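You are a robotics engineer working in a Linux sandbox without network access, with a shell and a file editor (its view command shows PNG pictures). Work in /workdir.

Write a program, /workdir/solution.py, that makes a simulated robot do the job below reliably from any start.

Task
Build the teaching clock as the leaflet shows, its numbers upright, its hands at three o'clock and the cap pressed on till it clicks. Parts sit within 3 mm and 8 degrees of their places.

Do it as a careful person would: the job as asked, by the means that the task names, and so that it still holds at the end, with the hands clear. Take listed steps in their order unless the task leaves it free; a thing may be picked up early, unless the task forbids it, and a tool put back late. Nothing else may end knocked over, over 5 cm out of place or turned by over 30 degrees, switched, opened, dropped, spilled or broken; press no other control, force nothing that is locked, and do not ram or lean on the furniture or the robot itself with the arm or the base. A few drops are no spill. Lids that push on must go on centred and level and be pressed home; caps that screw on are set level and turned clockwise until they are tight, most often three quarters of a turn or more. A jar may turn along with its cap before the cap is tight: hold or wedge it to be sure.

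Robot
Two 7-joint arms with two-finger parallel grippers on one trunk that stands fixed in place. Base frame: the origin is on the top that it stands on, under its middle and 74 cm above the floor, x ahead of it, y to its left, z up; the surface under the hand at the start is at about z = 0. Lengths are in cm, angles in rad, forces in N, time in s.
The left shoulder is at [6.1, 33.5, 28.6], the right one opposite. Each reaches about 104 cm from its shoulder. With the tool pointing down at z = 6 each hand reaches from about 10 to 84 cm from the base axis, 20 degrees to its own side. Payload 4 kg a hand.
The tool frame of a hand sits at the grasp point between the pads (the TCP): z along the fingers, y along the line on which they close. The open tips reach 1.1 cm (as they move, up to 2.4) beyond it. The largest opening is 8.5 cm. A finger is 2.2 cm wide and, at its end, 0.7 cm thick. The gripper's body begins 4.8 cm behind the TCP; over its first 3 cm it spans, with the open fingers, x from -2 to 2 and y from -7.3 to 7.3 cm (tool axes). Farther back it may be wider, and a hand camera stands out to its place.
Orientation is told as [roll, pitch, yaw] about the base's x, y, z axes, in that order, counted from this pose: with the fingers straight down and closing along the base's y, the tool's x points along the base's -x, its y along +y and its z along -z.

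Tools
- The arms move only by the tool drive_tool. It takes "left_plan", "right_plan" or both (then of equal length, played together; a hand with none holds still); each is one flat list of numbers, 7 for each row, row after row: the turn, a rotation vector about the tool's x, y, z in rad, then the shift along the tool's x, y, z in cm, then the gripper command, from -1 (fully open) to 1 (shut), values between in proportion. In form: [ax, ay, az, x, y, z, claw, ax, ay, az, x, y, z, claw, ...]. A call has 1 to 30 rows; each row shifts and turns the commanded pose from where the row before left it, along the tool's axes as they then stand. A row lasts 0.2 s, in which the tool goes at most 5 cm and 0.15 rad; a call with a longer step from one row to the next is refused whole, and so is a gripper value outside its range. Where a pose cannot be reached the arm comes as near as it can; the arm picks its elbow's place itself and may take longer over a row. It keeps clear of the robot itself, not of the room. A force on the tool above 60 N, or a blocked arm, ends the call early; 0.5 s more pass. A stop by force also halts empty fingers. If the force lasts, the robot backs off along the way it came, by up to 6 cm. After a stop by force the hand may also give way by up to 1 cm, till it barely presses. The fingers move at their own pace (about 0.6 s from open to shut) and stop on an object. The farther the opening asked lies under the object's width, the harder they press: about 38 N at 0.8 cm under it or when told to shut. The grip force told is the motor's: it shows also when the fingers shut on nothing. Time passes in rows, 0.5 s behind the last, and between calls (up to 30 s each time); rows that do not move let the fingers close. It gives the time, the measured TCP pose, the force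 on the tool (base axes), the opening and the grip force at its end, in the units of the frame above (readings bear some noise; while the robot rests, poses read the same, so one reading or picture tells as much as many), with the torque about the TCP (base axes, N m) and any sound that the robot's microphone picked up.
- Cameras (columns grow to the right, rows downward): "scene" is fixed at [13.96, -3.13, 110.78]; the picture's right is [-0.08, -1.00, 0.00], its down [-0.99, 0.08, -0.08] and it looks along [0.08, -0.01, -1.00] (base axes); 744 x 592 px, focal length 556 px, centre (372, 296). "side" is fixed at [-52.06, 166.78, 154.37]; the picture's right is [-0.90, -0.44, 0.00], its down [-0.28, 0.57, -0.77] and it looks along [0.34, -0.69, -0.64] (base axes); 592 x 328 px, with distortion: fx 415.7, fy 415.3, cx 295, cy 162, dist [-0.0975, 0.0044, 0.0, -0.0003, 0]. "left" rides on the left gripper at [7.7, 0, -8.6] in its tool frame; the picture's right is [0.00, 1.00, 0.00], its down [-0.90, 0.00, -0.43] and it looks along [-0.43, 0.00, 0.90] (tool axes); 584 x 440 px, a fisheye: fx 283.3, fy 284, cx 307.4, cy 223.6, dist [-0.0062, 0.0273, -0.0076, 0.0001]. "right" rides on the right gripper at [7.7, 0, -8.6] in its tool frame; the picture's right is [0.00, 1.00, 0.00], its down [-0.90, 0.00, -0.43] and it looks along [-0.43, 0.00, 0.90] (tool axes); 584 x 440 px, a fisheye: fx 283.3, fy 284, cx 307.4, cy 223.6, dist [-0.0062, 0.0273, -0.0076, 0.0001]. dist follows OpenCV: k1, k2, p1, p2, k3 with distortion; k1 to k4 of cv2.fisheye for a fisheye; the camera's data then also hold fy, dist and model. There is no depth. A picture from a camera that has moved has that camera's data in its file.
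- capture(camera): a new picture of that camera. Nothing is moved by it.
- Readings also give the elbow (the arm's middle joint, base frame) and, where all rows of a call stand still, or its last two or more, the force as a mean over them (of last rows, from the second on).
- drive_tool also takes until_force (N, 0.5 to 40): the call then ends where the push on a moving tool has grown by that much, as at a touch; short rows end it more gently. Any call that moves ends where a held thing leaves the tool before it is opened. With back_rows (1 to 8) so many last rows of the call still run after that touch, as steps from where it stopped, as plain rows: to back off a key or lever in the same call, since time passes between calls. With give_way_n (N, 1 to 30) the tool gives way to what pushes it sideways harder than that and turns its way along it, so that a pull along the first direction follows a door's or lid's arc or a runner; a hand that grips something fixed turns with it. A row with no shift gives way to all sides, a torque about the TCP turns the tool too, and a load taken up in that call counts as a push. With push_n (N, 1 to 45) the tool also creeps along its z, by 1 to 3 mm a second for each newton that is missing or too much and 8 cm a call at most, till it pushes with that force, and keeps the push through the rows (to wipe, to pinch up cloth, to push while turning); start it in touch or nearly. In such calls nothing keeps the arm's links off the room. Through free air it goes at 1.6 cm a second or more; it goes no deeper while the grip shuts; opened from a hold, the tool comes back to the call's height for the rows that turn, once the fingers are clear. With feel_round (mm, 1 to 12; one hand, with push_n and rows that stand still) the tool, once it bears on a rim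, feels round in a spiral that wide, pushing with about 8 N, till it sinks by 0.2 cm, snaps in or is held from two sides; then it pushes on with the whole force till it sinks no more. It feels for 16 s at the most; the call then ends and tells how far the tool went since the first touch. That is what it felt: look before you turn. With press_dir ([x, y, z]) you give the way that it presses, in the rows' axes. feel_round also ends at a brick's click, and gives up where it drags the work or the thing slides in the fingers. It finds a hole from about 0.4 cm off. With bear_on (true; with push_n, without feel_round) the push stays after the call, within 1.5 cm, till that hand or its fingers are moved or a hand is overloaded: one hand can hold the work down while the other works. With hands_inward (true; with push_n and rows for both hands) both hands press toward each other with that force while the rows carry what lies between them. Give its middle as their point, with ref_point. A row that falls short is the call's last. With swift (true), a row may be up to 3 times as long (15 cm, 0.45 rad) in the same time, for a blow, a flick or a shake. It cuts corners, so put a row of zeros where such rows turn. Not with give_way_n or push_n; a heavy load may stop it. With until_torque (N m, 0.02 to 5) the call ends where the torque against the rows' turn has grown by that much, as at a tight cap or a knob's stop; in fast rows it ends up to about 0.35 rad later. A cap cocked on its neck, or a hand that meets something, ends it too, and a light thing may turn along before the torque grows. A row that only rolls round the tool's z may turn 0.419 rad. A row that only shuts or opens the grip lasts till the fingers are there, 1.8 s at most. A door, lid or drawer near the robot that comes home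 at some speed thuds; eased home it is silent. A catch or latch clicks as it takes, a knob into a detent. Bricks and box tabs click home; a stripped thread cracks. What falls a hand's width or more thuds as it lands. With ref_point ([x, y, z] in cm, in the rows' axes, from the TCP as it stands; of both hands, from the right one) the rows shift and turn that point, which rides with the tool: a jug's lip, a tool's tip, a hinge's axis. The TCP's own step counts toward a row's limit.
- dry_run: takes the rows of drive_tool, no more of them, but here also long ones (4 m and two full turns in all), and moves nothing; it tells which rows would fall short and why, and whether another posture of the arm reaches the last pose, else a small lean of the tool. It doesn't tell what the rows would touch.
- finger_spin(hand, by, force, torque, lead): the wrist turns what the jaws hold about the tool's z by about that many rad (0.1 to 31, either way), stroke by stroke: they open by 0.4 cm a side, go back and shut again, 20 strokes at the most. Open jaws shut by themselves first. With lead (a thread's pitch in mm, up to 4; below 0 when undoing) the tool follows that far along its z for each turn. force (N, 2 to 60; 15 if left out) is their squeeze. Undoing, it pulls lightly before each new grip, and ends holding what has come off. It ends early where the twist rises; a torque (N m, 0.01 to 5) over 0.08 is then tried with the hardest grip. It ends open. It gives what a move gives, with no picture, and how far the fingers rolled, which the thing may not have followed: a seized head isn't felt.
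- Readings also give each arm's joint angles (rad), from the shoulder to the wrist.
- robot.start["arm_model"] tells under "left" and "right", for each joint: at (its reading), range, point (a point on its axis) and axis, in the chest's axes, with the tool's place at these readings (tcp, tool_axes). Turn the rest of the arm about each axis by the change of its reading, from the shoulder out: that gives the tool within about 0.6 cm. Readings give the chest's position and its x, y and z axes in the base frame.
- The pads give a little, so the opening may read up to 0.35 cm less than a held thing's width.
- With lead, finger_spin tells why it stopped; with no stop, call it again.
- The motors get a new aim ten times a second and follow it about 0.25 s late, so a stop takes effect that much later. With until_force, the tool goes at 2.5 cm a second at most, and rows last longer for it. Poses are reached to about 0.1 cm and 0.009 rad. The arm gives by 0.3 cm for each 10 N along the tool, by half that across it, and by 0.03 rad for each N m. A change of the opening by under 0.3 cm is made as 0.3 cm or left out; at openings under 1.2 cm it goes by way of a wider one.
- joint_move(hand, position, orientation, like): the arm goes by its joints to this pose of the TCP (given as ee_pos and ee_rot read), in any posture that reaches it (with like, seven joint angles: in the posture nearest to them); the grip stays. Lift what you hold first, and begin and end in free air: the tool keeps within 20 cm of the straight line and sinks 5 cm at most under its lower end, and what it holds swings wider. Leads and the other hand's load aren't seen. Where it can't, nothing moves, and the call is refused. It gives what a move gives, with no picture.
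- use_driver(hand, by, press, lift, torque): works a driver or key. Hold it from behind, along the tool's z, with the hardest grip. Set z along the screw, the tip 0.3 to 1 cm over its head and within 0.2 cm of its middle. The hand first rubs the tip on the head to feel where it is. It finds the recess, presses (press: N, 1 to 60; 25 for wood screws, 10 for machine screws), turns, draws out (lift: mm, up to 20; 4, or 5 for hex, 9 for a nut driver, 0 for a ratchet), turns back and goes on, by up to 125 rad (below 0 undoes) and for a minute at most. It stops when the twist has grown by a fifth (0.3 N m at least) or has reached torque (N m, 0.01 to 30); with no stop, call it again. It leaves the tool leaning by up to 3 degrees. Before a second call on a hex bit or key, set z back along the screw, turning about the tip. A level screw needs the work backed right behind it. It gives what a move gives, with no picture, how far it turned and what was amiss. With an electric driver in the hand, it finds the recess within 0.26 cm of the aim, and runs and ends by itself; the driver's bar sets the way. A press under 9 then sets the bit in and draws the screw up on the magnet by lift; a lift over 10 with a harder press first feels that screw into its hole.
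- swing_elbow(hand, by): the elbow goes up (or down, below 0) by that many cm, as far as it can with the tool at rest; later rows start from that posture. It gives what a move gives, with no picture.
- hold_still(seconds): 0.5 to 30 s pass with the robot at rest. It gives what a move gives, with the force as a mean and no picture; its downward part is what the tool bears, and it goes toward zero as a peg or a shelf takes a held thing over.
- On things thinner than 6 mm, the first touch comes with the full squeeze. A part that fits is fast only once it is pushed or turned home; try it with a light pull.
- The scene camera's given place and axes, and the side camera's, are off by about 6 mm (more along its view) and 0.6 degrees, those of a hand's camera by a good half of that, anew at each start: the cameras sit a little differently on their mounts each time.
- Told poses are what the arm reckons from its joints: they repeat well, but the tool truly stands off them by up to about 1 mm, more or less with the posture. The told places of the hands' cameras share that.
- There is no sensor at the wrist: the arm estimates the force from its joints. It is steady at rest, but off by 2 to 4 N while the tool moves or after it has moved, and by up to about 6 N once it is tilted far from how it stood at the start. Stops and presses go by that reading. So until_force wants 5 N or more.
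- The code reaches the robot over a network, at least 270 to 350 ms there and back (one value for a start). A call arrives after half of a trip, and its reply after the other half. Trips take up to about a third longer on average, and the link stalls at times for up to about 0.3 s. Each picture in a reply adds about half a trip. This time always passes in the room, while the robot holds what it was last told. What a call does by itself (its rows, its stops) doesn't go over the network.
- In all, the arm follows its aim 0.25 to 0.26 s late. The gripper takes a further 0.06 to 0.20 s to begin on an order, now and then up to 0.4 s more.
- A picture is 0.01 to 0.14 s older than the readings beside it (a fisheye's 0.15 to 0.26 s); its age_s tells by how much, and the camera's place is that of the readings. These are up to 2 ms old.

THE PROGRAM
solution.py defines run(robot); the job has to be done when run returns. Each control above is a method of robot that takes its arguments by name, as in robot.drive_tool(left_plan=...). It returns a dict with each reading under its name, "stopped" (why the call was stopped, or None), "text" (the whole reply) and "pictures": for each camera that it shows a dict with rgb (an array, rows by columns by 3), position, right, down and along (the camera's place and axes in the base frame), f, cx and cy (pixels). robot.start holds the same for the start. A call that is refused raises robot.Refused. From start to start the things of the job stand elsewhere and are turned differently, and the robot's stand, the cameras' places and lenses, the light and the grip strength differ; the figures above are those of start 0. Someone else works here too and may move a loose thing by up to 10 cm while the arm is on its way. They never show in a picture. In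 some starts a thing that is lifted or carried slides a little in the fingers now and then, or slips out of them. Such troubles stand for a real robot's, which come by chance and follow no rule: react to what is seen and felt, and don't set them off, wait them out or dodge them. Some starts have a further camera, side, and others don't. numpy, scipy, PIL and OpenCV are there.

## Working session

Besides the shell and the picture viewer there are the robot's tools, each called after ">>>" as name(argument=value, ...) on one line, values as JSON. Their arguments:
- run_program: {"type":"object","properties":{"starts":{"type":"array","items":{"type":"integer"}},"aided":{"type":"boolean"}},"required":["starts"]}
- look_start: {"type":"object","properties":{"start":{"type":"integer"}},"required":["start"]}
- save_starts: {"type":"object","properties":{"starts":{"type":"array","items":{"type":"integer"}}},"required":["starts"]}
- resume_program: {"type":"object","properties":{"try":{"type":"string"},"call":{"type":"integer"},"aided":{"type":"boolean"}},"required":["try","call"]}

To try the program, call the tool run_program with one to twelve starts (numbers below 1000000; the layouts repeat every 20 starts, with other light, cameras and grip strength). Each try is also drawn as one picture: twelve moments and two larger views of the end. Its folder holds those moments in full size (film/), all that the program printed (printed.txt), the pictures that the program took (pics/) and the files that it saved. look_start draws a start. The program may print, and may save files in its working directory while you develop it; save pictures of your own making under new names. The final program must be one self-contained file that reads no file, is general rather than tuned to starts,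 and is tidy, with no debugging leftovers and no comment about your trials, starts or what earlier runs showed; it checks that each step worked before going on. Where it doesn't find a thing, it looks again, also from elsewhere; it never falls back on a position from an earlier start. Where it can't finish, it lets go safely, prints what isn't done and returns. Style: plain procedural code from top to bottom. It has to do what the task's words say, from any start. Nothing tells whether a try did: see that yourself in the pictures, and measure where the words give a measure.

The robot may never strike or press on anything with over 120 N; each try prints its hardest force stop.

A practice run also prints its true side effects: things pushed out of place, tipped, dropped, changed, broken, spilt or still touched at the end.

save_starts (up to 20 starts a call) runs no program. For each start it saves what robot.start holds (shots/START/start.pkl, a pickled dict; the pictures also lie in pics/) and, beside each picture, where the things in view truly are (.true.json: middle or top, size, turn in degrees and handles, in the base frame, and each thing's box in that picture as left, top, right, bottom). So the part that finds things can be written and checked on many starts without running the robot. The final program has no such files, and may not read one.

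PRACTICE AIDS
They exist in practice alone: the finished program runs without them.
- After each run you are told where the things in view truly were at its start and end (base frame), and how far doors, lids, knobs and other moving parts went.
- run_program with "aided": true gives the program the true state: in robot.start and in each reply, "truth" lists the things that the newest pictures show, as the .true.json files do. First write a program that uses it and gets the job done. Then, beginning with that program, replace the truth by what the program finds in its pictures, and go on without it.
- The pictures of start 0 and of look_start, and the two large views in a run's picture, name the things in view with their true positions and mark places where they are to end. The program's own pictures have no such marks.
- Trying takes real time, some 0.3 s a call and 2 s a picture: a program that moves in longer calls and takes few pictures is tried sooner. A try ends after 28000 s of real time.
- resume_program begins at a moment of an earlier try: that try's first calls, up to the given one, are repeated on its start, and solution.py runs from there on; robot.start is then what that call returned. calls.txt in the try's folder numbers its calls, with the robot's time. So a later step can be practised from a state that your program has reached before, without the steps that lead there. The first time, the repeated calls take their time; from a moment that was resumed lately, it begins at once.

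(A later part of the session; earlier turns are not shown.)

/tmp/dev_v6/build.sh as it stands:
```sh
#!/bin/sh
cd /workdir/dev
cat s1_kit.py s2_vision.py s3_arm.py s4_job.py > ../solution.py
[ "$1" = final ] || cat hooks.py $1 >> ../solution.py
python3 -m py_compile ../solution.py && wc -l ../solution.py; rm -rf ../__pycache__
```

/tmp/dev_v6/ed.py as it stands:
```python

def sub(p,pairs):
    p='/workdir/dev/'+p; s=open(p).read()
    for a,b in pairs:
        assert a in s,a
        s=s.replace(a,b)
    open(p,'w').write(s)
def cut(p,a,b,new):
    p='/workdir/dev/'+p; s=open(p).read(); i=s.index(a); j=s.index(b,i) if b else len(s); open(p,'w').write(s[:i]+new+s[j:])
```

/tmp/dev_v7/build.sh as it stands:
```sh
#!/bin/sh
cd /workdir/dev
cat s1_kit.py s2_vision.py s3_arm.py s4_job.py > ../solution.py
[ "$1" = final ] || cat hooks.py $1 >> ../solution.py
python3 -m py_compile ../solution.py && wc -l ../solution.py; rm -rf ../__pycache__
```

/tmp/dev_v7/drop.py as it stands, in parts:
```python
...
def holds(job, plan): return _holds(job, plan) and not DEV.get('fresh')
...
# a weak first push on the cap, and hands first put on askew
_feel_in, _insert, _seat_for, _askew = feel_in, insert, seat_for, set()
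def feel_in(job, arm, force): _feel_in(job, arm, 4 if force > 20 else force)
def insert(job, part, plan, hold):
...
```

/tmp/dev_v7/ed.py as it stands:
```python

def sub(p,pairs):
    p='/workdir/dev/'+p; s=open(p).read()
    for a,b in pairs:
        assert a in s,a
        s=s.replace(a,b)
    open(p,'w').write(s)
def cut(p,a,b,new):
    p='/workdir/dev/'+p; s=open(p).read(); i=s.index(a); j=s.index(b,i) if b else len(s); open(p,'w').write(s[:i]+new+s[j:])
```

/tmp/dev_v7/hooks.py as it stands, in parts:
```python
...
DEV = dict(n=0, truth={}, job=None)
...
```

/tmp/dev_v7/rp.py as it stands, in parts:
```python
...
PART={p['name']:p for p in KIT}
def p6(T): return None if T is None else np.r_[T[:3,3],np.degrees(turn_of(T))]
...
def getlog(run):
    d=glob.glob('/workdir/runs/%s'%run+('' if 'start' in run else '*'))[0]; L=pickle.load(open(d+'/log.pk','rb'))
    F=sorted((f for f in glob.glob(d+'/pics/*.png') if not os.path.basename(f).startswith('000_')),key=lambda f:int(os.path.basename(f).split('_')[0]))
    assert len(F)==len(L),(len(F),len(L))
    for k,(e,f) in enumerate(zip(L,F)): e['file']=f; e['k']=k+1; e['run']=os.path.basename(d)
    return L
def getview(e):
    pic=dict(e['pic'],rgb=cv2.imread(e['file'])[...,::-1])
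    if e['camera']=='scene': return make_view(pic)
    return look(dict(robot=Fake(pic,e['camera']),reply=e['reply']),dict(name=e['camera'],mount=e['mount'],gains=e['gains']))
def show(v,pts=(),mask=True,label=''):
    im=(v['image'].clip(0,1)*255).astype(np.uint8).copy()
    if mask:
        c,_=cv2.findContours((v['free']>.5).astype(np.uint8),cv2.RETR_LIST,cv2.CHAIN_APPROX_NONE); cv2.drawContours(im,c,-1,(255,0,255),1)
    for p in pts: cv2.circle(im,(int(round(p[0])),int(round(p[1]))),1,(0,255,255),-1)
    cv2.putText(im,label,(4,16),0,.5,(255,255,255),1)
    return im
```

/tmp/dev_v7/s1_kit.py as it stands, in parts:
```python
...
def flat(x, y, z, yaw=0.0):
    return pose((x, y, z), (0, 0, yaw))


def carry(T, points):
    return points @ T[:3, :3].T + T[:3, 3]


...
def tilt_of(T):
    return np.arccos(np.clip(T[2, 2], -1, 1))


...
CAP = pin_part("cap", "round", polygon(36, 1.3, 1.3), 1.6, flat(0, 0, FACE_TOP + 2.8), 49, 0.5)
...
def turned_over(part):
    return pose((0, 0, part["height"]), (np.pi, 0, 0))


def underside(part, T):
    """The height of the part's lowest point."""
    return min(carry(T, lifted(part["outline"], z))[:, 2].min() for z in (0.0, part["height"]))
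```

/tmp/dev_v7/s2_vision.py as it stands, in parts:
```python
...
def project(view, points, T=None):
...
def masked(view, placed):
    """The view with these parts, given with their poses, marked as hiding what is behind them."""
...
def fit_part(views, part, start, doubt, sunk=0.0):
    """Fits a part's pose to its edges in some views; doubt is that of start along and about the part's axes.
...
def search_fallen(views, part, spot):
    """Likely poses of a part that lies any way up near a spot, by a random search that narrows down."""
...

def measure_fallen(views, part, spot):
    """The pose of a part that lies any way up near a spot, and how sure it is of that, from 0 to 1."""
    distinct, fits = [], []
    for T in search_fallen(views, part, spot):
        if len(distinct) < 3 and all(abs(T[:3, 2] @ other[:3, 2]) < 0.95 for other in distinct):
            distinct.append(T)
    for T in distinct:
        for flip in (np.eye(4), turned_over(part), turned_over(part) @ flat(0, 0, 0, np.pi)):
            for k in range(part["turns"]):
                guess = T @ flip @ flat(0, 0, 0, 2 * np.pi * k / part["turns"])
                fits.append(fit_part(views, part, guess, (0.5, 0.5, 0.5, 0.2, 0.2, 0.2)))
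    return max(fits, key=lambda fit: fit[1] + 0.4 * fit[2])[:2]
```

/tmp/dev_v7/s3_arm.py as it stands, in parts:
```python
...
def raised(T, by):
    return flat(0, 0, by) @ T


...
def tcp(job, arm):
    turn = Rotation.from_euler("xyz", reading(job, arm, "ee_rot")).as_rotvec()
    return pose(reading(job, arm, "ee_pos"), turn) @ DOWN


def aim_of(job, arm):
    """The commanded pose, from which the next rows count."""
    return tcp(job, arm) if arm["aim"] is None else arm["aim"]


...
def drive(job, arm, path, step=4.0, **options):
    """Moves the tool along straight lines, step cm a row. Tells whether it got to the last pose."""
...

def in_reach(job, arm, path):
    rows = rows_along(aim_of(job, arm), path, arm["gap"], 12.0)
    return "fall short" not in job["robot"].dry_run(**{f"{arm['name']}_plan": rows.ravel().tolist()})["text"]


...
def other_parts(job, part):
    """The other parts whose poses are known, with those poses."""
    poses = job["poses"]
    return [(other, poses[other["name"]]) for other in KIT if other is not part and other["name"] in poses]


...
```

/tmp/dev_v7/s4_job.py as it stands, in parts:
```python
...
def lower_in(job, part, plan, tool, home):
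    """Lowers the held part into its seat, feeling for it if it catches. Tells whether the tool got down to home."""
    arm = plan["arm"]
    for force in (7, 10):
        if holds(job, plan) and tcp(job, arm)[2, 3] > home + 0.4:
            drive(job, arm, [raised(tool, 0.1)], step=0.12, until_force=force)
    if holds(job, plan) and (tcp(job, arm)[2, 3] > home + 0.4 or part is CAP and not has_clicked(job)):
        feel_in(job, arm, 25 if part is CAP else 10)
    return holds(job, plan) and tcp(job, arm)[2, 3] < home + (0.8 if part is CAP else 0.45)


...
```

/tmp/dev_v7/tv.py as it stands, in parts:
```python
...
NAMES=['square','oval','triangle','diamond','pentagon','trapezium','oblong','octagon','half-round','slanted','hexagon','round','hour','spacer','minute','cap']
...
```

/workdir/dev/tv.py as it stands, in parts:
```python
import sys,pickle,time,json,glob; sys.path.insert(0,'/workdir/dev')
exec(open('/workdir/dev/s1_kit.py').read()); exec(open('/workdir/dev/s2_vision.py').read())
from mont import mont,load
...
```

>>> resume_program(try="017_start34", call=105)

```text
start 34: the program ran to its end; ended at 225 s after 3 calls; force stops 0; side effects: clock is still touched; picture: runs/018_start34/film.png
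truly, at the start (base frame, cm): teaching clock face middle [26.9, 7.3, 2.9], turned -90.0 degrees; oblong number block middle [28.0, 42.1, 1.6], turned -71.0 degrees; oval number block middle [28.0, 35.2, 1.6], turned -126.0 degrees; round number block middle [27.9, 28.3, 1.6], turned -41.0 degrees; pentagon number block middle [21.3, 42.2, 1.6], turned -106.0 degrees; half-round number block middle [21.2, 35.4, 1.6], turned -61.0 degrees; diamond number block middle [21.0, 28.4, 1.6], turned -16.0 degrees; hexagon number block middle [28.5, -17.2, 1.6], turned -115.0 degrees; triangle number block middle [29.2, -24.0, 1.6], turned -75.0 degrees; octagon number block middle [28.7, -31.0, 1.6], turned -150.0 degrees; square number block middle [21.6, -17.3, 1.6], turned -55.0 degrees; trapezium number block middle [21.7, -24.2, 1.6], turned -110.0 degrees; slanted number block middle [21.8, -31.1, 1.6], turned -80.0 degrees; hour hand middle [34.9, 38.3, 0.9], turned 179.0 degrees; spacer ring middle [34.8, 28.3, 0.8], turned -91.0 degrees; minute hand middle [35.5, -26.4, 0.9], turned 0.0 degrees
truly, at the end (base frame, cm): teaching clock face middle [26.9, 7.3, 2.9], turned -90.0 degrees; oblong number block middle [28.0, 42.1, 1.6], turned -71.0 degrees; oval number block middle [32.2, -1.9, 2.2], turned -90.0 degrees; round number block middle [27.9, 28.3, 1.6], turned -41.0 degrees; pentagon number block middle [21.3, 42.2, 1.6], turned -106.0 degrees; half-round number block middle [21.2, 35.4, 1.6], turned -61.0 degrees; diamond number block middle [21.5, -1.9, 2.2], turned -90.0 degrees; hexagon number block middle [28.5, -17.2, 1.6], turned -115.0 degrees; triangle number block middle [27.4, -3.4, 2.2], turned -90.0 degrees; octagon number block middle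 [28.6, -31.0, 1.6], turned -150.0 degrees; square number block middle [36.1, 1.9, 2.2], turned -90.0 degrees; trapezium number block middle [21.7, -24.2, 1.6], turned -110.0 degrees; slanted number block middle [21.8, -31.1, 1.6], turned -80.0 degrees; hour hand middle [34.9, 38.3, 0.9], turned 179.0 degrees; spacer ring middle [34.8, 28.3, 0.8], turned -91.0 degrees; minute hand middle [35.5, -26.4, 0.9], turned 0.0 degrees
[22.19, -2.46, 5.45] [-0.5, -0.6, -1.2] 217.9
[22.17, -2.41, 4.65] [-1.4, 1.1, 8.2] 2.64 220.3 None
[22.17, -2.42, 4.65] [-1.2, 1.1, 8.1] 2.64 222.8 None
[22.18, -2.42, 4.64] [-1.4, 1.5, 10.5] 2.64 225.2 None
```

>>> resume_program(try="017_start51", call=75)

```text
start 51: the program ran to its end; ended at 158 s after 3 calls; force stops 0; side effects: clock face is still touched; clock is still touched; picture: runs/019_start51/film.png
truly, at the start (base frame, cm): teaching clock face middle [22.0, 6.8, 2.9], turned -90.0 degrees; oblong number block middle [23.4, 43.7, 1.6], turned -68.0 degrees; oval number block middle [23.7, 36.8, 1.6], turned -123.0 degrees; round number block middle [23.9, 30.0, 1.6], turned -38.0 degrees; pentagon number block middle [16.7, 43.5, 1.6], turned -103.0 degrees; half-round number block middle [16.9, 36.7, 1.6], turned -58.0 degrees; diamond number block middle [17.0, 29.7, 1.6], turned -13.0 degrees; hexagon number block middle [23.8, -16.0, 1.6], turned -113.0 degrees; triangle number block middle [24.5, -22.7, 1.6], turned -73.0 degrees; octagon number block middle [24.2, -29.7, 1.6], turned -148.0 degrees; square number block middle [16.9, -16.2, 1.6], turned -53.0 degrees; trapezium number block middle [17.1, -23.1, 1.6], turned -108.0 degrees; slanted number block middle [17.3, -30.0,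 1.6], turned -78.0 degrees; hour hand middle [30.5, 40.2, 0.9], turned -178.0 degrees; spacer ring middle [30.8, 30.3, 0.8], turned -88.0 degrees; minute hand middle [31.0, -25.0, 0.9], turned 2.0 degrees
truly, at the end (base frame, cm): teaching clock face middle [22.0, 6.8, 2.9], turned -90.0 degrees; oblong number block middle [23.4, 43.7, 1.6], turned -68.0 degrees; oval number block middle [27.3, -2.4, 2.2], turned -90.0 degrees; round number block middle [23.9, 30.0, 1.6], turned -38.0 degrees; pentagon number block middle [16.7, 43.5, 1.6], turned -103.0 degrees; half-round number block middle [16.9, 36.7, 1.6], turned -58.0 degrees; diamond number block middle [17.0, 29.7, 1.6], turned -13.0 degrees; hexagon number block middle [23.8, -16.0, 1.6], turned -113.0 degrees; triangle number block middle [24.5, -22.7, 1.6], turned -73.0 degrees; octagon number block middle [24.2, -29.7, 1.6], turned -148.0 degrees; square number block middle [31.1, 1.5, 2.2], turned -91.0 degrees; trapezium number block middle [17.1, -23.1, 1.6], turned -108.0 degrees; slanted number block middle [17.3, -30.0, 1.6], turned -78.0 degrees; hour hand middle [30.5, 40.2, 0.9], turned -178.0 degrees; spacer ring middle [30.8, 30.3, 0.8], turned -88.0 degrees; minute hand middle [31.0, -25.0, 0.9], turned 2.0 degrees
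[27.7, -2.48, 5.27] [-0.9, 1.8, 1.5] 150.4
[27.72, -2.46, 4.83] [0.8, 0.0, 1.1] 4.02 152.9 None
[27.76, -2.45, 4.45] [-0.6, 2.2, 8.8] 4.02 155.3 None
[27.76, -2.45, 4.45] [-0.7, 2.1, 8.7] 4.02 157.7 None
```

>>> resume_program(try="017_start38", call=105)

```text
start 38: the program ran to its end; ended at 239 s after 3 calls; force stops 0; side effects: clock is still touched; picture: runs/020_start38/film.png
truly, at the start (base frame, cm): teaching clock face middle [26.8, 7.0, 2.9], turned -90.0 degrees; oblong number block middle [28.5, 42.5, 1.6], turned -66.0 degrees; oval number block middle [28.9, 35.6, 1.6], turned -121.0 degrees; round number block middle [29.4, 28.7, 1.6], turned -36.0 degrees; pentagon number block middle [21.8, 42.0, 1.6], turned -101.0 degrees; half-round number block middle [22.2, 35.3, 1.6], turned -56.0 degrees; diamond number block middle [22.5, 28.3, 1.6], turned -11.0 degrees; hexagon number block middle [28.7, -19.8, 1.6], turned -118.0 degrees; triangle number block middle [28.9, -26.6, 1.6], turned -78.0 degrees; octagon number block middle [28.1, -33.6, 1.6], turned -153.0 degrees; square number block middle [21.8, -19.5, 1.6], turned -58.0 degrees; trapezium number block middle [21.5, -26.4, 1.6], turned -113.0 degrees; slanted number block middle [21.2, -33.3, 1.6], turned -83.0 degrees; hour hand middle [35.6, 39.2, 0.9], turned -176.0 degrees; spacer ring middle [36.3, 29.3, 0.8], turned -86.0 degrees; minute hand middle [35.2, -29.4, 0.9], turned -3.0 degrees
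truly, at the end (base frame, cm): teaching clock face middle [26.8, 7.0, 2.9], turned -90.0 degrees; oblong number block middle [28.5, 42.5, 1.6], turned -66.0 degrees; oval number block middle [32.2, -2.2, 2.2], turned -90.0 degrees; round number block middle [29.4, 28.7, 1.6], turned -36.0 degrees; pentagon number block middle [21.8, 42.0, 1.6], turned -101.0 degrees; half-round number block middle [22.2, 35.3, 1.6], turned -56.0 degrees; diamond number block middle [21.5, -2.3, 2.2], turned -90.0 degrees; hexagon number block middle [28.7, -19.8, 1.6], turned -118.0 degrees; triangle number block middle [27.4, -3.6, 2.2], turned -90.0 degrees; octagon number block middle [28.1, -33.6, 1.6], turned -153.0 degrees; square number block middle [36.0, 1.8, 2.2], turned -90.0 degrees; trapezium number block middle [21.5, -26.4, 1.6], turned -113.0 degrees; slanted number block middle [21.2, -33.3, 1.6], turned -83.0 degrees; hour hand middle [35.6, 39.2, 0.9], turned -176.0 degrees; spacer ring middle [36.3, 29.3, 0.8], turned -86.0 degrees; minute hand middle [35.2, -29.4, 0.9], turned -3.0 degrees
[22.03, -2.7, 5.47] [1.2, 2.5, 2.7] 231.8
[22.03, -2.69, 5.45] [1.1, 4.1, 9.3] 2.65 234.3 None
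[22.01, -2.71, 4.66] [1.6, 2.7, 11.6] 2.65 236.8 None
[22.02, -2.71, 4.66] [1.4, 2.3, 8.5] 2.65 239.2 None
```

```bash
cd /workdir; for d in runs/017* runs/014_start2[0-5]; do echo -n "${d##*start}: "; sed -n '/===== cap/,$p' $d/printed.txt | grep -E "drive . (insert|lower_in|feel_in)" | python3 -c "
import sys,re
for l in sys.stdin:
    m=re.search(r'drive . (\w+)\S* \[(.*?)\] F \[(.*?)\] gap (\S+)',l); p=m[2].split(); f=m[3].split()
    w=re.search(r'touch.: (\[.*?\])',l)
    print(m[1][:4],p[2],'F',f[2],'STOP' if 'force on the tool' in l else '',w[1] if w else '','SNAP' if 'snap' in l else '',end=' | ')
print()" | sed 's/  */ /g'; done
```

```text
32: inse 9.07 F -0.6 | lowe 7.9 F 1. | feel 7.77 F -1.7 [-0.45, -0.06, -0.12] SNAP | 
33: inse 9.02 F 2.7 | lowe 7.86 F 4. | feel 7.3 F 1.9 [0.0, 0.06, -0.54] SNAP | 
34: inse 9.11 F 2.5 | lowe 7.88 F 2. | feel 7.24 F 1.8 [-0.12, -0.27, -0.61] SNAP | 
35: inse 9.02 F 1.4 | lowe 7.89 F 3.5 | feel 7.24 F -0.7 [0.01, -0.11, -0.63] SNAP | 
36: inse 9.05 F 0.7 | lowe 7.86 F 0.3 | feel 7.59 F -2.5 [-0.18, -0.12, -0.26] SNAP | 
37: inse 9. F -2. | lowe 7.89 F 2.2 | feel 7.25 F -0.5 [-0.04, 0.0, -0.61] SNAP | 
38: inse 9.07 F 1.6 | lowe 8.36 F 0.7 STOP | lowe 7.96 F 2.5 | feel 7.28 F 1.7 [0.02, -0.03, -0.6] SNAP | 
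39: inse 9.09 F 2.1 | lowe 8.4 F 1. STOP | lowe 7.93 F 2.6 | feel 7.31 F 1.8 [0.02, 0.02, -0.56] SNAP | 
50: inse 8.98 F 1.8 | lowe 8.38 F -1.1 STOP | lowe 7.95 F 2.8 | feel 7.27 F 0.5 [0.03, -0.02, -0.62] SNAP | 
51: inse 9.02 F 0.2 | lowe 7.92 F 1. | feel 7.76 F 0.8 [-0.19, 0.41, -0.14] SNAP | 
20: inse 9.07 F -1.1 | lowe 8.45 F 0.6 STOP | lowe 8.45 F 1.3 STOP | feel 7.29 F 0.9 [-0.01, -0.01, -1.11] SNAP | 
21: inse 9.04 F 1.4 | lowe 7.92 F 2.9 | feel 7.79 F 0.4 [-0.04, 0.03, -0.12] SNAP | 
22: inse 8.97 F -0.9 | lowe 8.4 F -2. STOP | lowe 8.39 F -1.9 STOP | feel 7.28 F -0.4 [0.04, -0.03, -1.09] SNAP | 
23: inse 9.02 F 0. | lowe 7.91 F 3. | feel 7.54 F -0.9 [-0.31, -0.44, -0.32] SNAP | 
24: inse 9.08 F 0.5 | lowe 7.87 F 1.7 | feel 7.28 F -1.2 [-0.13, -0.18, -0.6] SNAP | 
25: inse 9.12 F 1. | lowe 7.92 F 1.4 | feel 7.75 F 0.6 [-0.46, 0.04, -0.13] SNAP | 
```

```bash
cd /workdir; python3 - <<'E'
exec(open('/workdir/dev/ed.py').read())
cut('s3_arm.py','def feel_in(job, arm, force):','def in_reach(','''def push_down(job, arm, force, rows, **options):
    """Pushes the held part straight down with a steady force, for so many rows."""
    here = aim_of(job, arm)
    drive(job, arm, [here] * rows, push_n=force, press_dir=(-here[2, :3]).tolist(), **options)
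    arm["aim"] = None


''')
sub('s4_job.py',[('''    """Lowers the held part into its seat, feeling for it if it catches. Tells whether the tool got down to home."""
    arm = plan["arm"]
    for force in (7, 10):
        if holds(job, plan) and tcp(job, arm)[2, 3] > home + 0.4:
            drive(job, arm, [raised(tool, 0.1)], step=0.12, until_force=force)
''','''    """Lowers the held part into its seat; if it catches, pushes, then feels round. Tells whether it got home."""
    arm = plan["arm"]
    drive(job, arm, [raised(tool, 0.1)], step=0.12, until_force=7)
    if holds(job, plan) and tcp(job, arm)[2, 3] > home + 0.4:
        push_down(job, arm, 10, 24)
'''),('''        feel_in(job, arm, 25 if part is CAP else 10)''','''        push_down(job, arm, 25 if part is CAP else 10, 3, feel_round=3)''')])
sub('drop.py',[("_feel_in, _insert, _seat_for, _askew = feel_in,","_push_down, _insert, _seat_for, _askew = push_down,"),
("def feel_in(job, arm, force): _feel_in(job, arm, 4 if force > 20 else force)","def push_down(job, arm, force, rows, **k): _push_down(job, arm, 2 if DEV.get('part') == 'cap' else force, rows, **k)")])
E
dev/build.sh drop.py; grep -n feel_in solution.py; grep -c "press_cap" runs/016*/printed.txt; for s in 4 19; do sed -n '/===== cap/,$p' runs/016_start$s/printed.txt | grep -E "press_cap|feel_in|DROP|FALLEN" | grep -v travel | sed 's/  */ /g' | cut -c1-150 | head -12; done
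```

```text
1791 ../solution.py
runs/016_start15/printed.txt:5
runs/016_start19/printed.txt:5
runs/016_start3/printed.txt:5
runs/016_start4/printed.txt:6
runs/016_start7/printed.txt:175
runs/016_start9/printed.txt:5
 DROP cap 0 4 [18.9 -2.15 6.57 -0.11 0. 0. ]
 FALLEN cap [ 18.61 -4.43 2.06 126.01 127.24 -1.29] tilt 179.0 0.94
 FALLEN cap [24.97 9.88 2.38 3.81 -0.43 3.8 ] tilt 4.0 0.82
 #837 t1822 drive l feel_in<feel_in<lower_in<insert [21.87 12.39 9.07] F [-0.5 2.1 2.3] gap 2.49 24.5 {'the left tool went since the first touch': [0.
 #843 t1846 drive l feel_in<feel_in<lower_in<insert [21.81 12.11 9.05] F [-1.5 -0.5 4. ] gap 2.49 25.1 {'the left tool went since the first touch': [0
 FALLEN cap [ 25. 10.14 2.39 3.2 15.77 -150.23] tilt 12.0 0.77
 #882 t1936 drive l feel_in<feel_in<lower_in<insert [22.06 10.97 8.88] F [-1.5 0.3 2.7] gap 2.49 24.6 {'the left tool went since the first touch': [0.
 #888 t1960 drive l feel_in<feel_in<lower_in<insert [22.19 10.91 8.87] F [-1.9 1.7 3.7] gap 2.49 24.6 {'the left tool went since the first touch': [0.
 FALLEN cap [ 24.85 10.25 3.71 -161.74 -78.44 -0.84] tilt 179.0 0.93
 FALLEN cap [ 26.31 16.77 3.25 101.61 47.03 -106.71] tilt 90.0 0.88
 FALLEN cap [ 26.18 15.94 3.29 -63.06 -77.78 61.2 ] tilt 94.0 0.77
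 FALLEN cap [ 25.84 8.96 3.3 -85.73 -63.68 82.43] tilt 94.0 0.82
 #837 t1853 drive r feel_in<feel_in<lower_in<insert [27.17 7.25 7.93] F [0.4 0.3 0.7] gap 2.55 36.6 stopped in row 3 (right hand): it sank and bears a
 #845 t1874 drive l press_cap<install<install<build [26.97 7.1 9.19] F [-4.1 -0.6 0.1] gap 0.0 26.4 stopped in row 14 (left hand): the force on the to
 #846 t1876 drive l press_cap<install<install<build [26.97 7.09 9.16] F [-5.9 4.4 25.7] gap 0.0 27.6 
 #847 t1879 drive l press_cap<install<install<build [27.02 7.11 11.25] F [-4. -1.7 -1.6] gap 0.0 26.8 
```

```bash
cd /workdir; cat > /tmp/t35.py <<'E'
exec(open('/workdir/dev/rp.py').read())
ims=[]
for run in ('016_start4','016_start7'):
  L=getlog(run)
  for e in [e for e in L if e['part']=='cap' and e.get('fallen')][:4]:
    k=e['k']; n,spot,nv,r=e['fallen'][0]
    job=dict(poses=e['poses']); V=[masked(getview(x),other_parts(job,CAP)) for x in L[k-nv:k]]
    T=r[0]; print(run,k,p6(T).round(1),round(r[1],2),'under',round(underside(CAP,T),2),end=' | ')
    for G in (T,T@turned_over(CAP)):
        f=fit_part(V,CAP,G,(.5,.5,.5,.2,.2,.2)); print(round(np.degrees(tilt_of(f[0]))),np.round(f[1:],2),end=' ')
    print()
    v=V[1]; c=project(v,carry(T,np.array([0,0,.8]))).astype(int)
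    ims.append(cv2.resize(cv2.copyMakeBorder(show(v,mask=False),50,50,50,50,0)[c[1]:c[1]+100,c[0]:c[0]+100],None,fx=1.6,fy=1.6))
cv2.imwrite('/tmp/o.png',np.hstack(ims)[...,::-1])
E
python3 /tmp/t35.py
```

```text
016_start4 148 [ 18.6  -4.4   2.1 126.  127.2  -1.3] 0.94 under 0.43 | 179 [0.94 0.95] 2 [0.93 0.5 ] 
016_start4 152 [25.   9.9  2.4  3.8 -0.4  3.8] 0.82 under 2.29 | 1 [0.95 0.5 ] 180 [0.95 0.93] 
016_start4 161 [  25.    10.1    2.4    3.2   15.8 -150.2] 0.77 under 2.13 | 1 [0.93 0.5 ] 179 [0.96 0.96] 
016_start4 170 [  24.9   10.3    3.7 -161.7  -78.4   -0.8] 0.93 under 2.1 | 179 [0.94 0.91] 2 [0.93 0.5 ] 
016_start7 215 [  26.3   -1.     3.7  137.  -108.4    4.5] 0.85 under 1.97 | 174 [0.86 0.87] 7 [0.82 0.5 ] 
016_start7 219 [  22.6    3.7    3.7   -4.6 -178.1   -2.1] 0.86 under 2.07 | 178 [0.87 0.84] 4 [0.82 0.5 ] 
016_start7 223 [  22.8    9.2    3.7  127.5 -126.9    2.6] 0.92 under 2.06 | 178 [0.93 0.89] 2 [0.91 0.5 ] 
016_start7 227 [ 24.2   1.9   3.3 -34.3 -86.7 -32.8] 0.85 under 1.91 | 91 [0.83 1.  ] 89 [0.79 0.05] 
```

View /tmp/o.png

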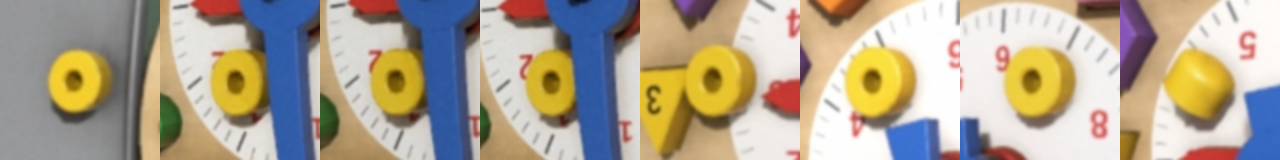

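```bash
cd /workdir; python3 - <<'E'
exec(open('/workdir/dev/ed.py').read())
cut('s2_vision.py','def measure_fallen(',None,'''def best_way_up(views, part, guesses):
    """The best fit among these poses of a part, each also turned over and turned as its outline allows."""
    flips = (np.eye(4), turned_over(part), turned_over(part) @ flat(0, 0, 0, np.pi))
    turns = [flat(0, 0, 0, 2 * np.pi * k / part["turns"]) for k in range(part["turns"])]
    fits = [fit_part(views, part, T @ flip @ turn, (0.5, 0.5, 0.5, 0.2, 0.2, 0.2))
            for T in guesses for flip in flips for turn in turns]
    return max(fits, key=lambda fit: fit[1] + 0.4 * fit[2])[:2]


def measure_fallen(views, part, spot):
    """The pose of a part that lies any way up near a spot, and how sure it is of that, from 0 to 1."""
    distinct = []
    for T in search_fallen(views, part, spot):
        if len(distinct) < 3 and all(abs(T[:3, 2] @ other[:3, 2]) < 0.95 for other in distinct):
            distinct.append(T)
    return best_way_up(views, part, [best_way_up(views, part, distinct)[0]])
''')
E
cat > /tmp/t36.py <<'E'
exec(open('/workdir/dev/rp.py').read())
from multiprocessing import Pool
def one(run):
  L=getlog(run); out=[]; seen=defaultdict(int)
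  for e in [e for e in L if e.get('fallen')]:
    k=e['k']; n,spot,nv,r=e['fallen'][0]; p=PART[n]; seen[n]+=1
    if seen[n]>3: continue
    job=dict(poses=e['poses']); V=[masked(getview(x),other_parts(job,p)) for x in L[k-nv:k]]
    t0=time.time(); T,s=best_way_up(V,p,[r[0]]); dt=time.time()-t0
    tr=[t for t in e['truth'] or [] if n!='cap' and t['name'].startswith(NAMES[KIT.index(p)])]
    mid=lambda T:carry(T,np.array([0,0,p['height']/2]))
    out.append((run[-2:],n[-7:],tr and tr[0]['tilt'],round(np.degrees(tilt_of(r[0]))),round(np.degrees(tilt_of(T))),round(r[1],2),round(s,2),round(norm(mid(T)-mid(r[0])),2),round(dt,1)))
  return out
R=sum(Pool(4).map(one,['016_start%d'%s for s in (4,19,9,3,15,7)]),[])
print(len(R),'max dt',max(r[-1] for r in R))
for r in R:
    if abs(r[3]-r[4])>6 or r[7]>.3 or abs(r[5]-r[6])>.1: print(*r)
E
timeout 560 python3 /tmp/t36.py
```

```text
90 max dt 6.5
t4 er ring 0 176 3 0.91 0.89 0.0 0.3
t4 er ring 0 3 177 0.93 0.93 0.01 0.3
t4 cap [] 4 180 0.82 0.96 0.26 0.3
t4 cap [] 12 179 0.77 0.95 0.28 0.3
19 er ring [] 120 60 0.33 0.35 0.04 0.3
19 er ring [] 166 3 0.63 0.71 0.13 0.3
t9 er ring [] 73 107 0.24 0.24 0.06 0.2
t9 te hand 58 96 83 0.35 0.34 0.18 0.4
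t9 ur hand 0 107 72 0.42 0.4 0.04 0.3
t3 lock 12 180 179 179 0.85 0.0 0.0 0.8
15 ur hand 178 176 4 0.79 0.79 0.0 0.3
15 er ring 0 42 139 0.33 0.34 0.03 0.3
15 er ring 0 81 96 0.21 0.36 0.09 0.3
15 er ring 0 158 165 0.59 0.52 0.15 0.2
15 te hand 90 89 97 0.45 0.29 0.07 0.2
```

```bash
cd /workdir; dev/build.sh drop.py; cat > /tmp/smoke2.py <<'E'
exec(open('/workdir/dev/rp.py').read())
L=getlog('016_start4'); e=L[151]; n,spot,nv,r=e['fallen'][0]
V=[masked(getview(x),other_parts(dict(poses=e['poses']),CAP)) for x in L[152-nv:152]]
T,s=measure_fallen(V,CAP,spot); print(np.degrees(tilt_of(T)),s)
E
python3 /tmp/smoke2.py
```

```text
1795 ../solution.py
179.59523036886367 0.9551020408163265
```

>>> run_program(starts=[3,7,9,15,10], aided=true)

```text
start 3: the program ran to its end; ended at 1183 s after 538 calls; force stops 0; side effects: none; picture: runs/021_start3/film.png
truly, at the start (base frame, cm): teaching clock face middle [31.8, 12.0, 2.9], turned -90.0 degrees; oblong number block middle [32.9, 48.4, 1.6], turned -70.0 degrees; oval number block middle [32.9, 41.5, 1.6], turned -125.0 degrees; round number block middle [32.9, 34.6, 1.6], turned -40.0 degrees; pentagon number block middle [26.2, 48.4, 1.6], turned -105.0 degrees; half-round number block middle [26.1, 41.6, 1.6], turned -60.0 degrees; diamond number block middle [26.0, 34.6, 1.6], turned -15.0 degrees; hexagon number block middle [34.0, -10.9, 1.6], turned -113.0 degrees; triangle number block middle [34.8, -17.6, 1.6], turned -73.0 degrees; octagon number block middle [34.5, -24.7, 1.6], turned -148.0 degrees; square number block middle [27.1, -11.2, 1.6], turned -53.0 degrees; trapezium number block middle [27.4, -18.1, 1.6], turned -108.0 degrees; slanted number block middle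 [27.6, -25.0, 1.6], turned -78.0 degrees; hour hand middle [39.8, 44.7, 0.9], turned -180.0 degrees; spacer ring middle [39.8, 34.7, 0.8], turned -90.0 degrees; minute hand middle [41.2, -19.9, 0.9], turned 2.0 degrees
truly, at the end (base frame, cm): teaching clock face middle [31.8, 12.0, 2.9], turned -90.0 degrees; oblong number block middle [22.7, 17.3, 2.2], turned -91.0 degrees; oval number block middle [37.1, 2.9, 2.2], turned -91.0 degrees; round number block middle [42.4, 12.0, 2.2], turned -90.0 degrees; pentagon number block middle [22.7, 6.7, 2.2], turned -90.0 degrees; half-round number block middle [31.9, 22.6, 2.2], turned -91.0 degrees; diamond number block middle [26.5, 2.9, 2.2], turned -90.0 degrees; hexagon number block middle [41.0, 17.2, 2.2], turned -90.0 degrees; triangle number block middle [32.4, 1.4, 2.2], turned -90.0 degrees; octagon number block middle [26.5, 21.1, 2.2], turned -90.0 degrees; square number block middle [41.0, 6.8, 2.2], turned -90.0 degrees; trapezium number block middle [21.2, 12.1, 2.2], turned -91.0 degrees; slanted number block middle [37.1, 21.3, 2.2], turned -90.0 degrees; hour hand middle [31.9, 10.6, 2.5], turned -179.0 degrees; spacer ring middle [31.8, 12.0, 3.4], turned -102.0 degrees; minute hand middle [34.4, 12.0, 4.3], turned 89.0 degrees
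e [-0.08  0.03 -0.    0.03 -0.01 -0.8 ] [1. 1.]
  seated block 6 -0.8
    fit seated_pose [-0.01  0.08 -0.    0.03 -0.02 -1.52] [0.96 1.  ]
  seated block 7 -1.5
    fit seated_pose [ 0.08  0.01 -0.    0.01 -0.03  0.08] [0.88 1.  ]
  seated block 8 0.1
    fit seated_pose [-0.01 -0.05 -0.   -0.   -0.02 -0.61] [0.99 1.  ]
  seated block 9 -0.6
    fit seated_pose [-0.09 -0.03 -0.   -0.01 -0.03  0.37] [0.97 0.99]
  seated block 10 0.4
    fit seated_pose [ 0.06 -0.03  0.   -0.01 -0.02  0.31] [0.88 0.99]
  seated block 11 0.3
    fit seated_pose [ 0.   -0.08  0.    0.01 -0.   -0.21] [0.95 0.98]
  seated block 12 -0.2
    fit seated_pose [ 0.01  0.05 -0.    0.    0.01  0.74] [0.98 0.5 ]
  seated hour hand 0.7
    fit seated_pose [-0.02  0.02 -0.01  0.    0.04 -0.64] [0.97 0.5 ]
  seated minute hand -0.6
  inspect True
The clock is built.
  #538 t1183 joint l swing<travel<park [29.97 50.03 20.01] F [ 1.2 -0.8 -1.6] gap 8.53 0.1 [-1.44  0.66 -1.25  1.87  0.48  1.37  2.45]  
cpu 66.37484243

start 7: the program ran to its end; ended at 2506 s after 1081 calls; force stops 0; side effects: none; picture: runs/021_start7/film.png
truly, at the start (base frame, cm): teaching clock face middle [26.8, 7.0, 2.9], turned -90.0 degrees; oblong number block middle [28.2, 42.3, 1.6], turned -65.0 degrees; oval number block middle [28.8, 35.4, 1.6], turned -120.0 degrees; round number block middle [29.4, 28.5, 1.6], turned -35.0 degrees; pentagon number block middle [21.5, 41.7, 1.6], turned -100.0 degrees; half-round number block middle [22.1, 34.9, 1.6], turned -55.0 degrees; diamond number block middle [22.5, 27.9, 1.6], turned -10.0 degrees; hexagon number block middle [29.2, -14.4, 1.6], turned -119.0 degrees; triangle number block middle [29.3, -21.2, 1.6], turned -79.0 degrees;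 octagon number block middle [28.3, -28.1, 1.6], turned -154.0 degrees; square number block middle [22.3, -13.9, 1.6], turned -59.0 degrees; trapezium number block middle [21.9, -20.8, 1.6], turned -114.0 degrees; slanted number block middle [21.4, -27.7, 1.6], turned -84.0 degrees; hour hand middle [35.4, 39.2, 0.9], turned -175.0 degrees; spacer ring middle [36.3, 29.2, 0.8], turned -85.0 degrees; minute hand middle [35.5, -24.1, 0.9], turned -4.0 degrees
truly, at the end (base frame, cm): teaching clock face middle [26.8, 7.0, 2.9], turned -90.0 degrees; oblong number block middle [17.6, 12.4, 2.2], turned -91.0 degrees; oval number block middle [32.1, -2.2, 2.2], turned -90.0 degrees; round number block middle [37.4, 7.0, 2.2], turned -90.0 degrees; pentagon number block middle [17.8, 1.7, 2.2], turned -89.0 degrees; half-round number block middle [27.0, 17.6, 2.2], turned -90.0 degrees; diamond number block middle [21.6, -2.2, 2.2], turned -90.0 degrees; hexagon number block middle [36.0, 12.3, 2.2], turned -90.0 degrees; triangle number block middle [27.4, -3.7, 2.2], turned -90.0 degrees; octagon number block middle [21.5, 16.2, 2.2], turned -91.0 degrees; square number block middle [36.0, 1.7, 2.2], turned -90.0 degrees; trapezium number block middle [16.2, 7.1, 2.2], turned -90.0 degrees; slanted number block middle [32.2, 16.2, 2.2], turned -90.0 degrees; hour hand middle [26.9, 5.6, 2.5], turned -178.0 degrees; spacer ring middle [26.8, 7.0, 3.4], turned -97.0 degrees; minute hand middle [29.4, 7.0, 4.3], turned -90.0 degrees
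 [-0.1   0.05 -0.    0.04 -0.    0.34] [1. 1.]
  seated block 6 0.3
    fit seated_pose [-0.01  0.03 -0.    0.04 -0.01 -0.35] [0.94 1.  ]
  seated block 7 -0.3
    fit seated_pose [ 0.05  0.03 -0.    0.02 -0.03 -2.42] [0.92 0.97]
  seated block 8 -2.4
    fit seated_pose [ 0.01  0.01 -0.   -0.   -0.04 -0.55] [0.96 1.  ]
  seated block 9 -0.6
    fit seated_pose [ 0.02  0.04 -0.   -0.   -0.03 -0.02] [0.97 0.98]
  seated block 10 -0.0
    fit seated_pose [-0.01 -0.04 -0.    0.01 -0.01 -0.02] [1.   0.96]
  seated block 11 -0.0
    fit seated_pose [-0.02 -0.02  0.   -0.01 -0.01  0.16] [0.96 0.96]
  seated block 12 0.2
    fit seated_pose [ 0.02  0.07 -0.    0.    0.01  1.64] [0.9 0.5]
  seated hour hand 1.6
    fit seated_pose [-0.03  0.02 -0.01 -0.    0.03  0.03] [0.79 0.24]
  seated minute hand 0.0
  inspect True
The clock is built.
  #1081 t2506 joint l swing<travel<park [29.98 50.02 19.98] F [ 1.2 -2.3  0.1] gap 8.53 0.0 [-1.44  0.65 -1.24  1.87  0.48  1.36  2.46]  
cpu 181.374334985

start 9: the program ran to its end; ended at 2207 s after 1012 calls; force stops 0; side effects: none; picture: runs/021_start9/film.png
truly, at the start (base frame, cm): teaching clock face middle [21.8, 12.0, 2.9], turned -90.0 degrees; oblong number block middle [23.4, 47.4, 1.6], turned -68.0 degrees; oval number block middle [23.6, 40.5, 1.6], turned -123.0 degrees; round number block middle [23.8, 33.6, 1.6], turned -38.0 degrees; pentagon number block middle [16.7, 47.1, 1.6], turned -103.0 degrees; half-round number block middle [16.8, 40.3, 1.6], turned -58.0 degrees; diamond number block middle [16.9, 33.4, 1.6], turned -13.0 degrees; hexagon number block middle [23.4, -11.4, 1.6], turned -112.0 degrees; triangle number block middle [24.3, -18.1, 1.6], turned -72.0 degrees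; octagon number block middle [24.2, -25.2, 1.6], turned -147.0 degrees; square number block middle [16.5, -11.8, 1.6], turned -52.0 degrees; trapezium number block middle [16.9, -18.7, 1.6], turned -107.0 degrees; slanted number block middle [17.3, -25.6, 1.6], turned -77.0 degrees; hour hand middle [30.4, 43.8, 0.9], turned -178.0 degrees; spacer ring middle [30.7, 33.9, 0.8], turned -88.0 degrees; minute hand middle [30.8, -20.3, 0.9], turned 3.0 degrees
truly, at the end (base frame, cm): teaching clock face middle [22.0, 12.0, 2.9], turned -89.0 degrees; oblong number block middle [12.8, 17.1, 2.2], turned -89.0 degrees; oval number block middle [27.5, 2.9, 2.2], turned -90.0 degrees; round number block middle [32.7, 12.1, 2.2], turned -89.0 degrees; pentagon number block middle [13.1, 6.6, 2.2], turned -89.0 degrees; half-round number block middle [22.0, 22.5, 2.2], turned -88.0 degrees; diamond number block middle [16.8, 2.7, 2.2], turned -89.0 degrees; hexagon number block middle [31.2, 17.4, 2.2], turned -89.0 degrees; triangle number block middle [22.8, 1.4, 2.2], turned -89.0 degrees; octagon number block middle [16.6, 21.0, 2.2], turned -89.0 degrees; square number block middle [31.4, 6.8, 2.2], turned -89.0 degrees; trapezium number block middle [11.4, 11.8, 2.2], turned -89.0 degrees; slanted number block middle [27.1, 21.2, 2.2], turned -88.0 degrees; hour hand middle [22.0, 10.6, 2.5], turned -179.0 degrees; spacer ring middle [22.0, 11.9, 3.4], turned -103.0 degrees; minute hand middle [30.1, -1.0, 0.5], turned 138.0 degrees
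eated_pose [-0.12  0.05 -0.    0.03  0.01  1.65] [0.87 1.  ]
  seated block 5 1.7
    fit seated_pose [-0.06  0.04 -0.    0.03 -0.   -0.52] [1. 1.]
  seated block 6 -0.5
    fit seated_pose [ 0.03  0.1  -0.    0.02 -0.01 -0.25] [1. 1.]
  seated block 7 -0.2
    fit seated_pose [ 0.06  0.04 -0.    0.02 -0.02 -0.33] [1. 1.]
  seated block 8 -0.3
    fit seated_pose [ 0.05  0.01 -0.   -0.   -0.03  1.36] [0.99 1.  ]
  seated block 9 1.4
    fit seated_pose [ 0.02 -0.07 -0.   -0.   -0.02  0.72] [0.99 0.99]
  seated block 10 0.7
    fit seated_pose [-0.01  0.04  0.    0.    0.   -0.2 ] [0.97 0.98]
  seated block 11 -0.2
    fit seated_pose [ 0.02 -0.    0.   -0.    0.   -0.14] [0.98 0.96]
  seated block 12 -0.1
    fit seated_pose [ 0.06 -0.01 -0.    0.    0.01  0.21] [0.92 0.5 ]
  seated hour hand 0.2
  inspect True
The clock is built.
  #1012 t2207 joint l swing<travel<park [30.01 49.96 20.04] F [ 1.3 -0.1  1.4] gap 8.48 0.0 [-1.44  0.65 -1.24  1.87  0.47  1.36  2.46]  
cpu 186.787554927

start 15: the program ran to its end; ended at 1439 s after 638 calls; force stops 0; side effects: none; picture: runs/021_start15/film.png
truly, at the start (base frame, cm): teaching clock face middle [31.8, 2.0, 2.9], turned -90.0 degrees; oblong number block middle [34.1, 36.9, 1.6], turned -72.0 degrees; oval number block middle [33.9, 30.0, 1.6], turned -127.0 degrees; round number block middle [33.7, 23.1, 1.6], turned -42.0 degrees; pentagon number block middle [27.4, 37.0, 1.6], turned -107.0 degrees; half-round number block middle [15.3, 26.0, 1.2], turned -153.0 degrees; diamond number block middle [26.8, 23.3, 1.6], turned -17.0 degrees; hexagon number block middle [33.4, -21.1, 1.6], turned -113.0 degrees; triangle number block middle [34.2, -27.9, 1.6], turned -73.0 degrees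; octagon number block middle [33.9, -34.9, 1.6], turned -148.0 degrees; square number block middle [26.5, -21.4, 1.6], turned -53.0 degrees; trapezium number block middle [26.8, -28.3, 1.6], turned -108.0 degrees; slanted number block middle [27.0, -35.2, 1.6], turned -78.0 degrees; hour hand middle [40.9, 32.9, 0.9], turned 178.0 degrees; spacer ring middle [40.6, 23.0, 0.8], turned -92.0 degrees; minute hand middle [40.7, -30.1, 0.9], turned 2.0 degrees
truly, at the end (base frame, cm): teaching clock face middle [31.7, 1.9, 2.9], turned -90.0 degrees; oblong number block middle [22.5, 7.2, 2.2], turned -90.0 degrees; oval number block middle [37.0, -7.3, 2.2], turned -92.0 degrees; round number block middle [42.4, 1.9, 2.2], turned -90.0 degrees; pentagon number block middle [22.7, -3.4, 2.2], turned -89.0 degrees; half-round number block middle [31.8, 12.6, 2.2], turned -91.0 degrees; diamond number block middle [26.5, -7.3, 2.2], turned -90.0 degrees; hexagon number block middle [40.9, 7.2, 2.2], turned -90.0 degrees; triangle number block middle [32.3, -8.7, 2.2], turned -90.0 degrees; octagon number block middle [26.5, 11.1, 2.2], turned -90.0 degrees; square number block middle [40.9, -3.4, 2.2], turned -91.0 degrees; trapezium number block middle [21.2, 2.0, 2.2], turned -90.0 degrees; slanted number block middle [37.1, 11.2, 2.2], turned -90.0 degrees; hour hand middle [31.7, 0.6, 2.5], turned -180.0 degrees; spacer ring middle [31.7, 1.9, 3.4], turned -113.0 degrees; minute hand middle [34.3, 2.0, 4.2], turned 92.0 degrees
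ose [-0.07  0.1  -0.    0.03 -0.   -0.21] [1. 1.]
  seated block 6 -0.2
    fit seated_pose [ 0.05  0.01 -0.    0.03  0.   -0.02] [0.97 1.  ]
  seated block 7 -0.0
    fit seated_pose [ 0.01  0.09 -0.01  0.03 -0.03  0.48] [0.76 0.99]
  seated block 8 0.5
    fit seated_pose [-0.02 -0.02 -0.   -0.01 -0.03 -1.35] [0.92 1.  ]
  seated block 9 -1.3
    fit seated_pose [-0.04  0.04 -0.   -0.01 -0.02  0.13] [0.97 1.  ]
  seated block 10 0.1
    fit seated_pose [-0.04  0.02  0.   -0.01  0.   -0.4 ] [0.98 0.97]
  seated block 11 -0.4
    fit seated_pose [-0.02  0.01  0.   -0.   -0.02  0.2 ] [0.95 0.98]
  seated block 12 0.2
    fit seated_pose [-0.01 -0.04 -0.    0.    0.01  0.3 ] [0.96 0.5 ]
  seated hour hand 0.3
    fit seated_pose [-0.01  0.02 -0.01  0.    0.06  2.18] [0.95 0.5 ]
  seated minute hand 2.2
  inspect True
The clock is built.
  #638 t1439 joint l swing<travel<park [30.01 50.05 19.98] F [5.7 2.4 0.8] gap 8.51 0.1 [-1.44  0.66 -1.25  1.86  0.48  1.37  2.45]  
cpu 113.539328855

start 10: the program ran to its end; ended at 1617 s after 744 calls; force stops 0; side effects: none; picture: runs/021_start10/film.png
truly, at the start (base frame, cm): teaching clock face middle [26.8, 17.0, 2.9], turned -90.0 degrees; oblong number block middle [28.8, 53.7, 1.6], turned -66.0 degrees; oval number block middle [29.2, 46.8, 1.6], turned -121.0 degrees; round number block middle [29.7, 39.9, 1.6], turned -36.0 degrees; pentagon number block middle [22.1, 53.2, 1.6], turned -101.0 degrees; half-round number block middle [22.5, 46.4, 1.6], turned -56.0 degrees; diamond number block middle [22.8, 39.5, 1.6], turned -11.0 degrees; hexagon number block middle [27.9, -5.6, 1.6], turned -115.0 degrees; triangle number block middle [28.5, -12.3, 1.6], turned -75.0 degrees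; octagon number block middle [27.9, -19.4, 1.6], turned -150.0 degrees; square number block middle [21.0, -5.6, 1.6], turned -55.0 degrees; trapezium number block middle [21.0, -12.5, 1.6], turned -110.0 degrees; slanted number block middle [21.0, -19.4, 1.6], turned -80.0 degrees; hour hand middle [35.9, 50.4, 0.9], turned -176.0 degrees; spacer ring middle [36.5, 40.4, 0.8], turned -86.0 degrees; minute hand middle [34.8, -14.8, 0.9], turned 0.0 degrees
truly, at the end (base frame, cm): teaching clock face middle [26.8, 17.1, 2.9], turned -90.0 degrees; oblong number block middle [17.7, 22.4, 2.2], turned -90.0 degrees; oval number block middle [32.1, 7.9, 2.2], turned -90.0 degrees; round number block middle [37.4, 17.1, 2.2], turned -90.0 degrees; pentagon number block middle [17.7, 11.8, 2.2], turned -90.0 degrees; half-round number block middle [26.9, 27.8, 2.2], turned -89.0 degrees; diamond number block middle [21.5, 7.8, 2.2], turned -90.0 degrees; hexagon number block middle [35.9, 22.3, 2.2], turned -90.0 degrees; triangle number block middle [27.4, 6.5, 2.2], turned -90.0 degrees; octagon number block middle [21.4, 26.3, 2.2], turned -88.0 degrees; square number block middle [36.0, 11.8, 2.2], turned -90.0 degrees; trapezium number block middle [16.1, 17.1, 2.2], turned -90.0 degrees; slanted number block middle [32.1, 26.2, 2.2], turned -90.0 degrees; hour hand middle [26.8, 15.7, 2.5], turned 1.0 degrees; spacer ring middle [26.8, 17.1, 3.4], turned 164.0 degrees; minute hand middle [29.4, 17.1, 4.2], turned -90.0 degrees
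[-0.03 -0.03 -0.    0.03 -0.01  0.54] [0.94 1.  ]
  seated block 6 0.5
    fit seated_pose [ 0.    0.08 -0.    0.01 -0.01 -0.59] [0.99 1.  ]
  seated block 7 -0.6
    fit seated_pose [-0.01 -0.03 -0.01  0.02 -0.04  1.78] [0.87 1.  ]
  seated block 8 1.8
    fit seated_pose [-0.05 -0.02  0.   -0.   -0.04  0.04] [0.96 1.  ]
  seated block 9 0.0
    fit seated_pose [ 0.09  0.02 -0.   -0.   -0.03  0.78] [1.   0.99]
  seated block 10 0.8
    fit seated_pose [ 0.06 -0.03  0.   -0.01 -0.02 -0.31] [0.98 0.99]
  seated block 11 -0.3
    fit seated_pose [ 0.02  0.01  0.   -0.   -0.01 -0.4 ] [0.94 0.97]
  seated block 12 -0.4
    fit seated_pose [ 0.05  0.03 -0.   -0.    0.01  1.34] [0.98 0.5 ]
  seated hour hand 1.3
    fit seated_pose [-0.02  0.   -0.01  0.    0.05 -0.09] [0.96 0.5 ]
  seated minute hand -0.1
  inspect True
The clock is built.
  #744 t1616 joint l swing<travel<park [29.97 50.01 20.  ] F [0.  0.5 0.1] gap 8.52 0.0 [-1.44  0.66 -1.24  1.87  0.48  1.36  2.45]  
cpu 105.673664601
```

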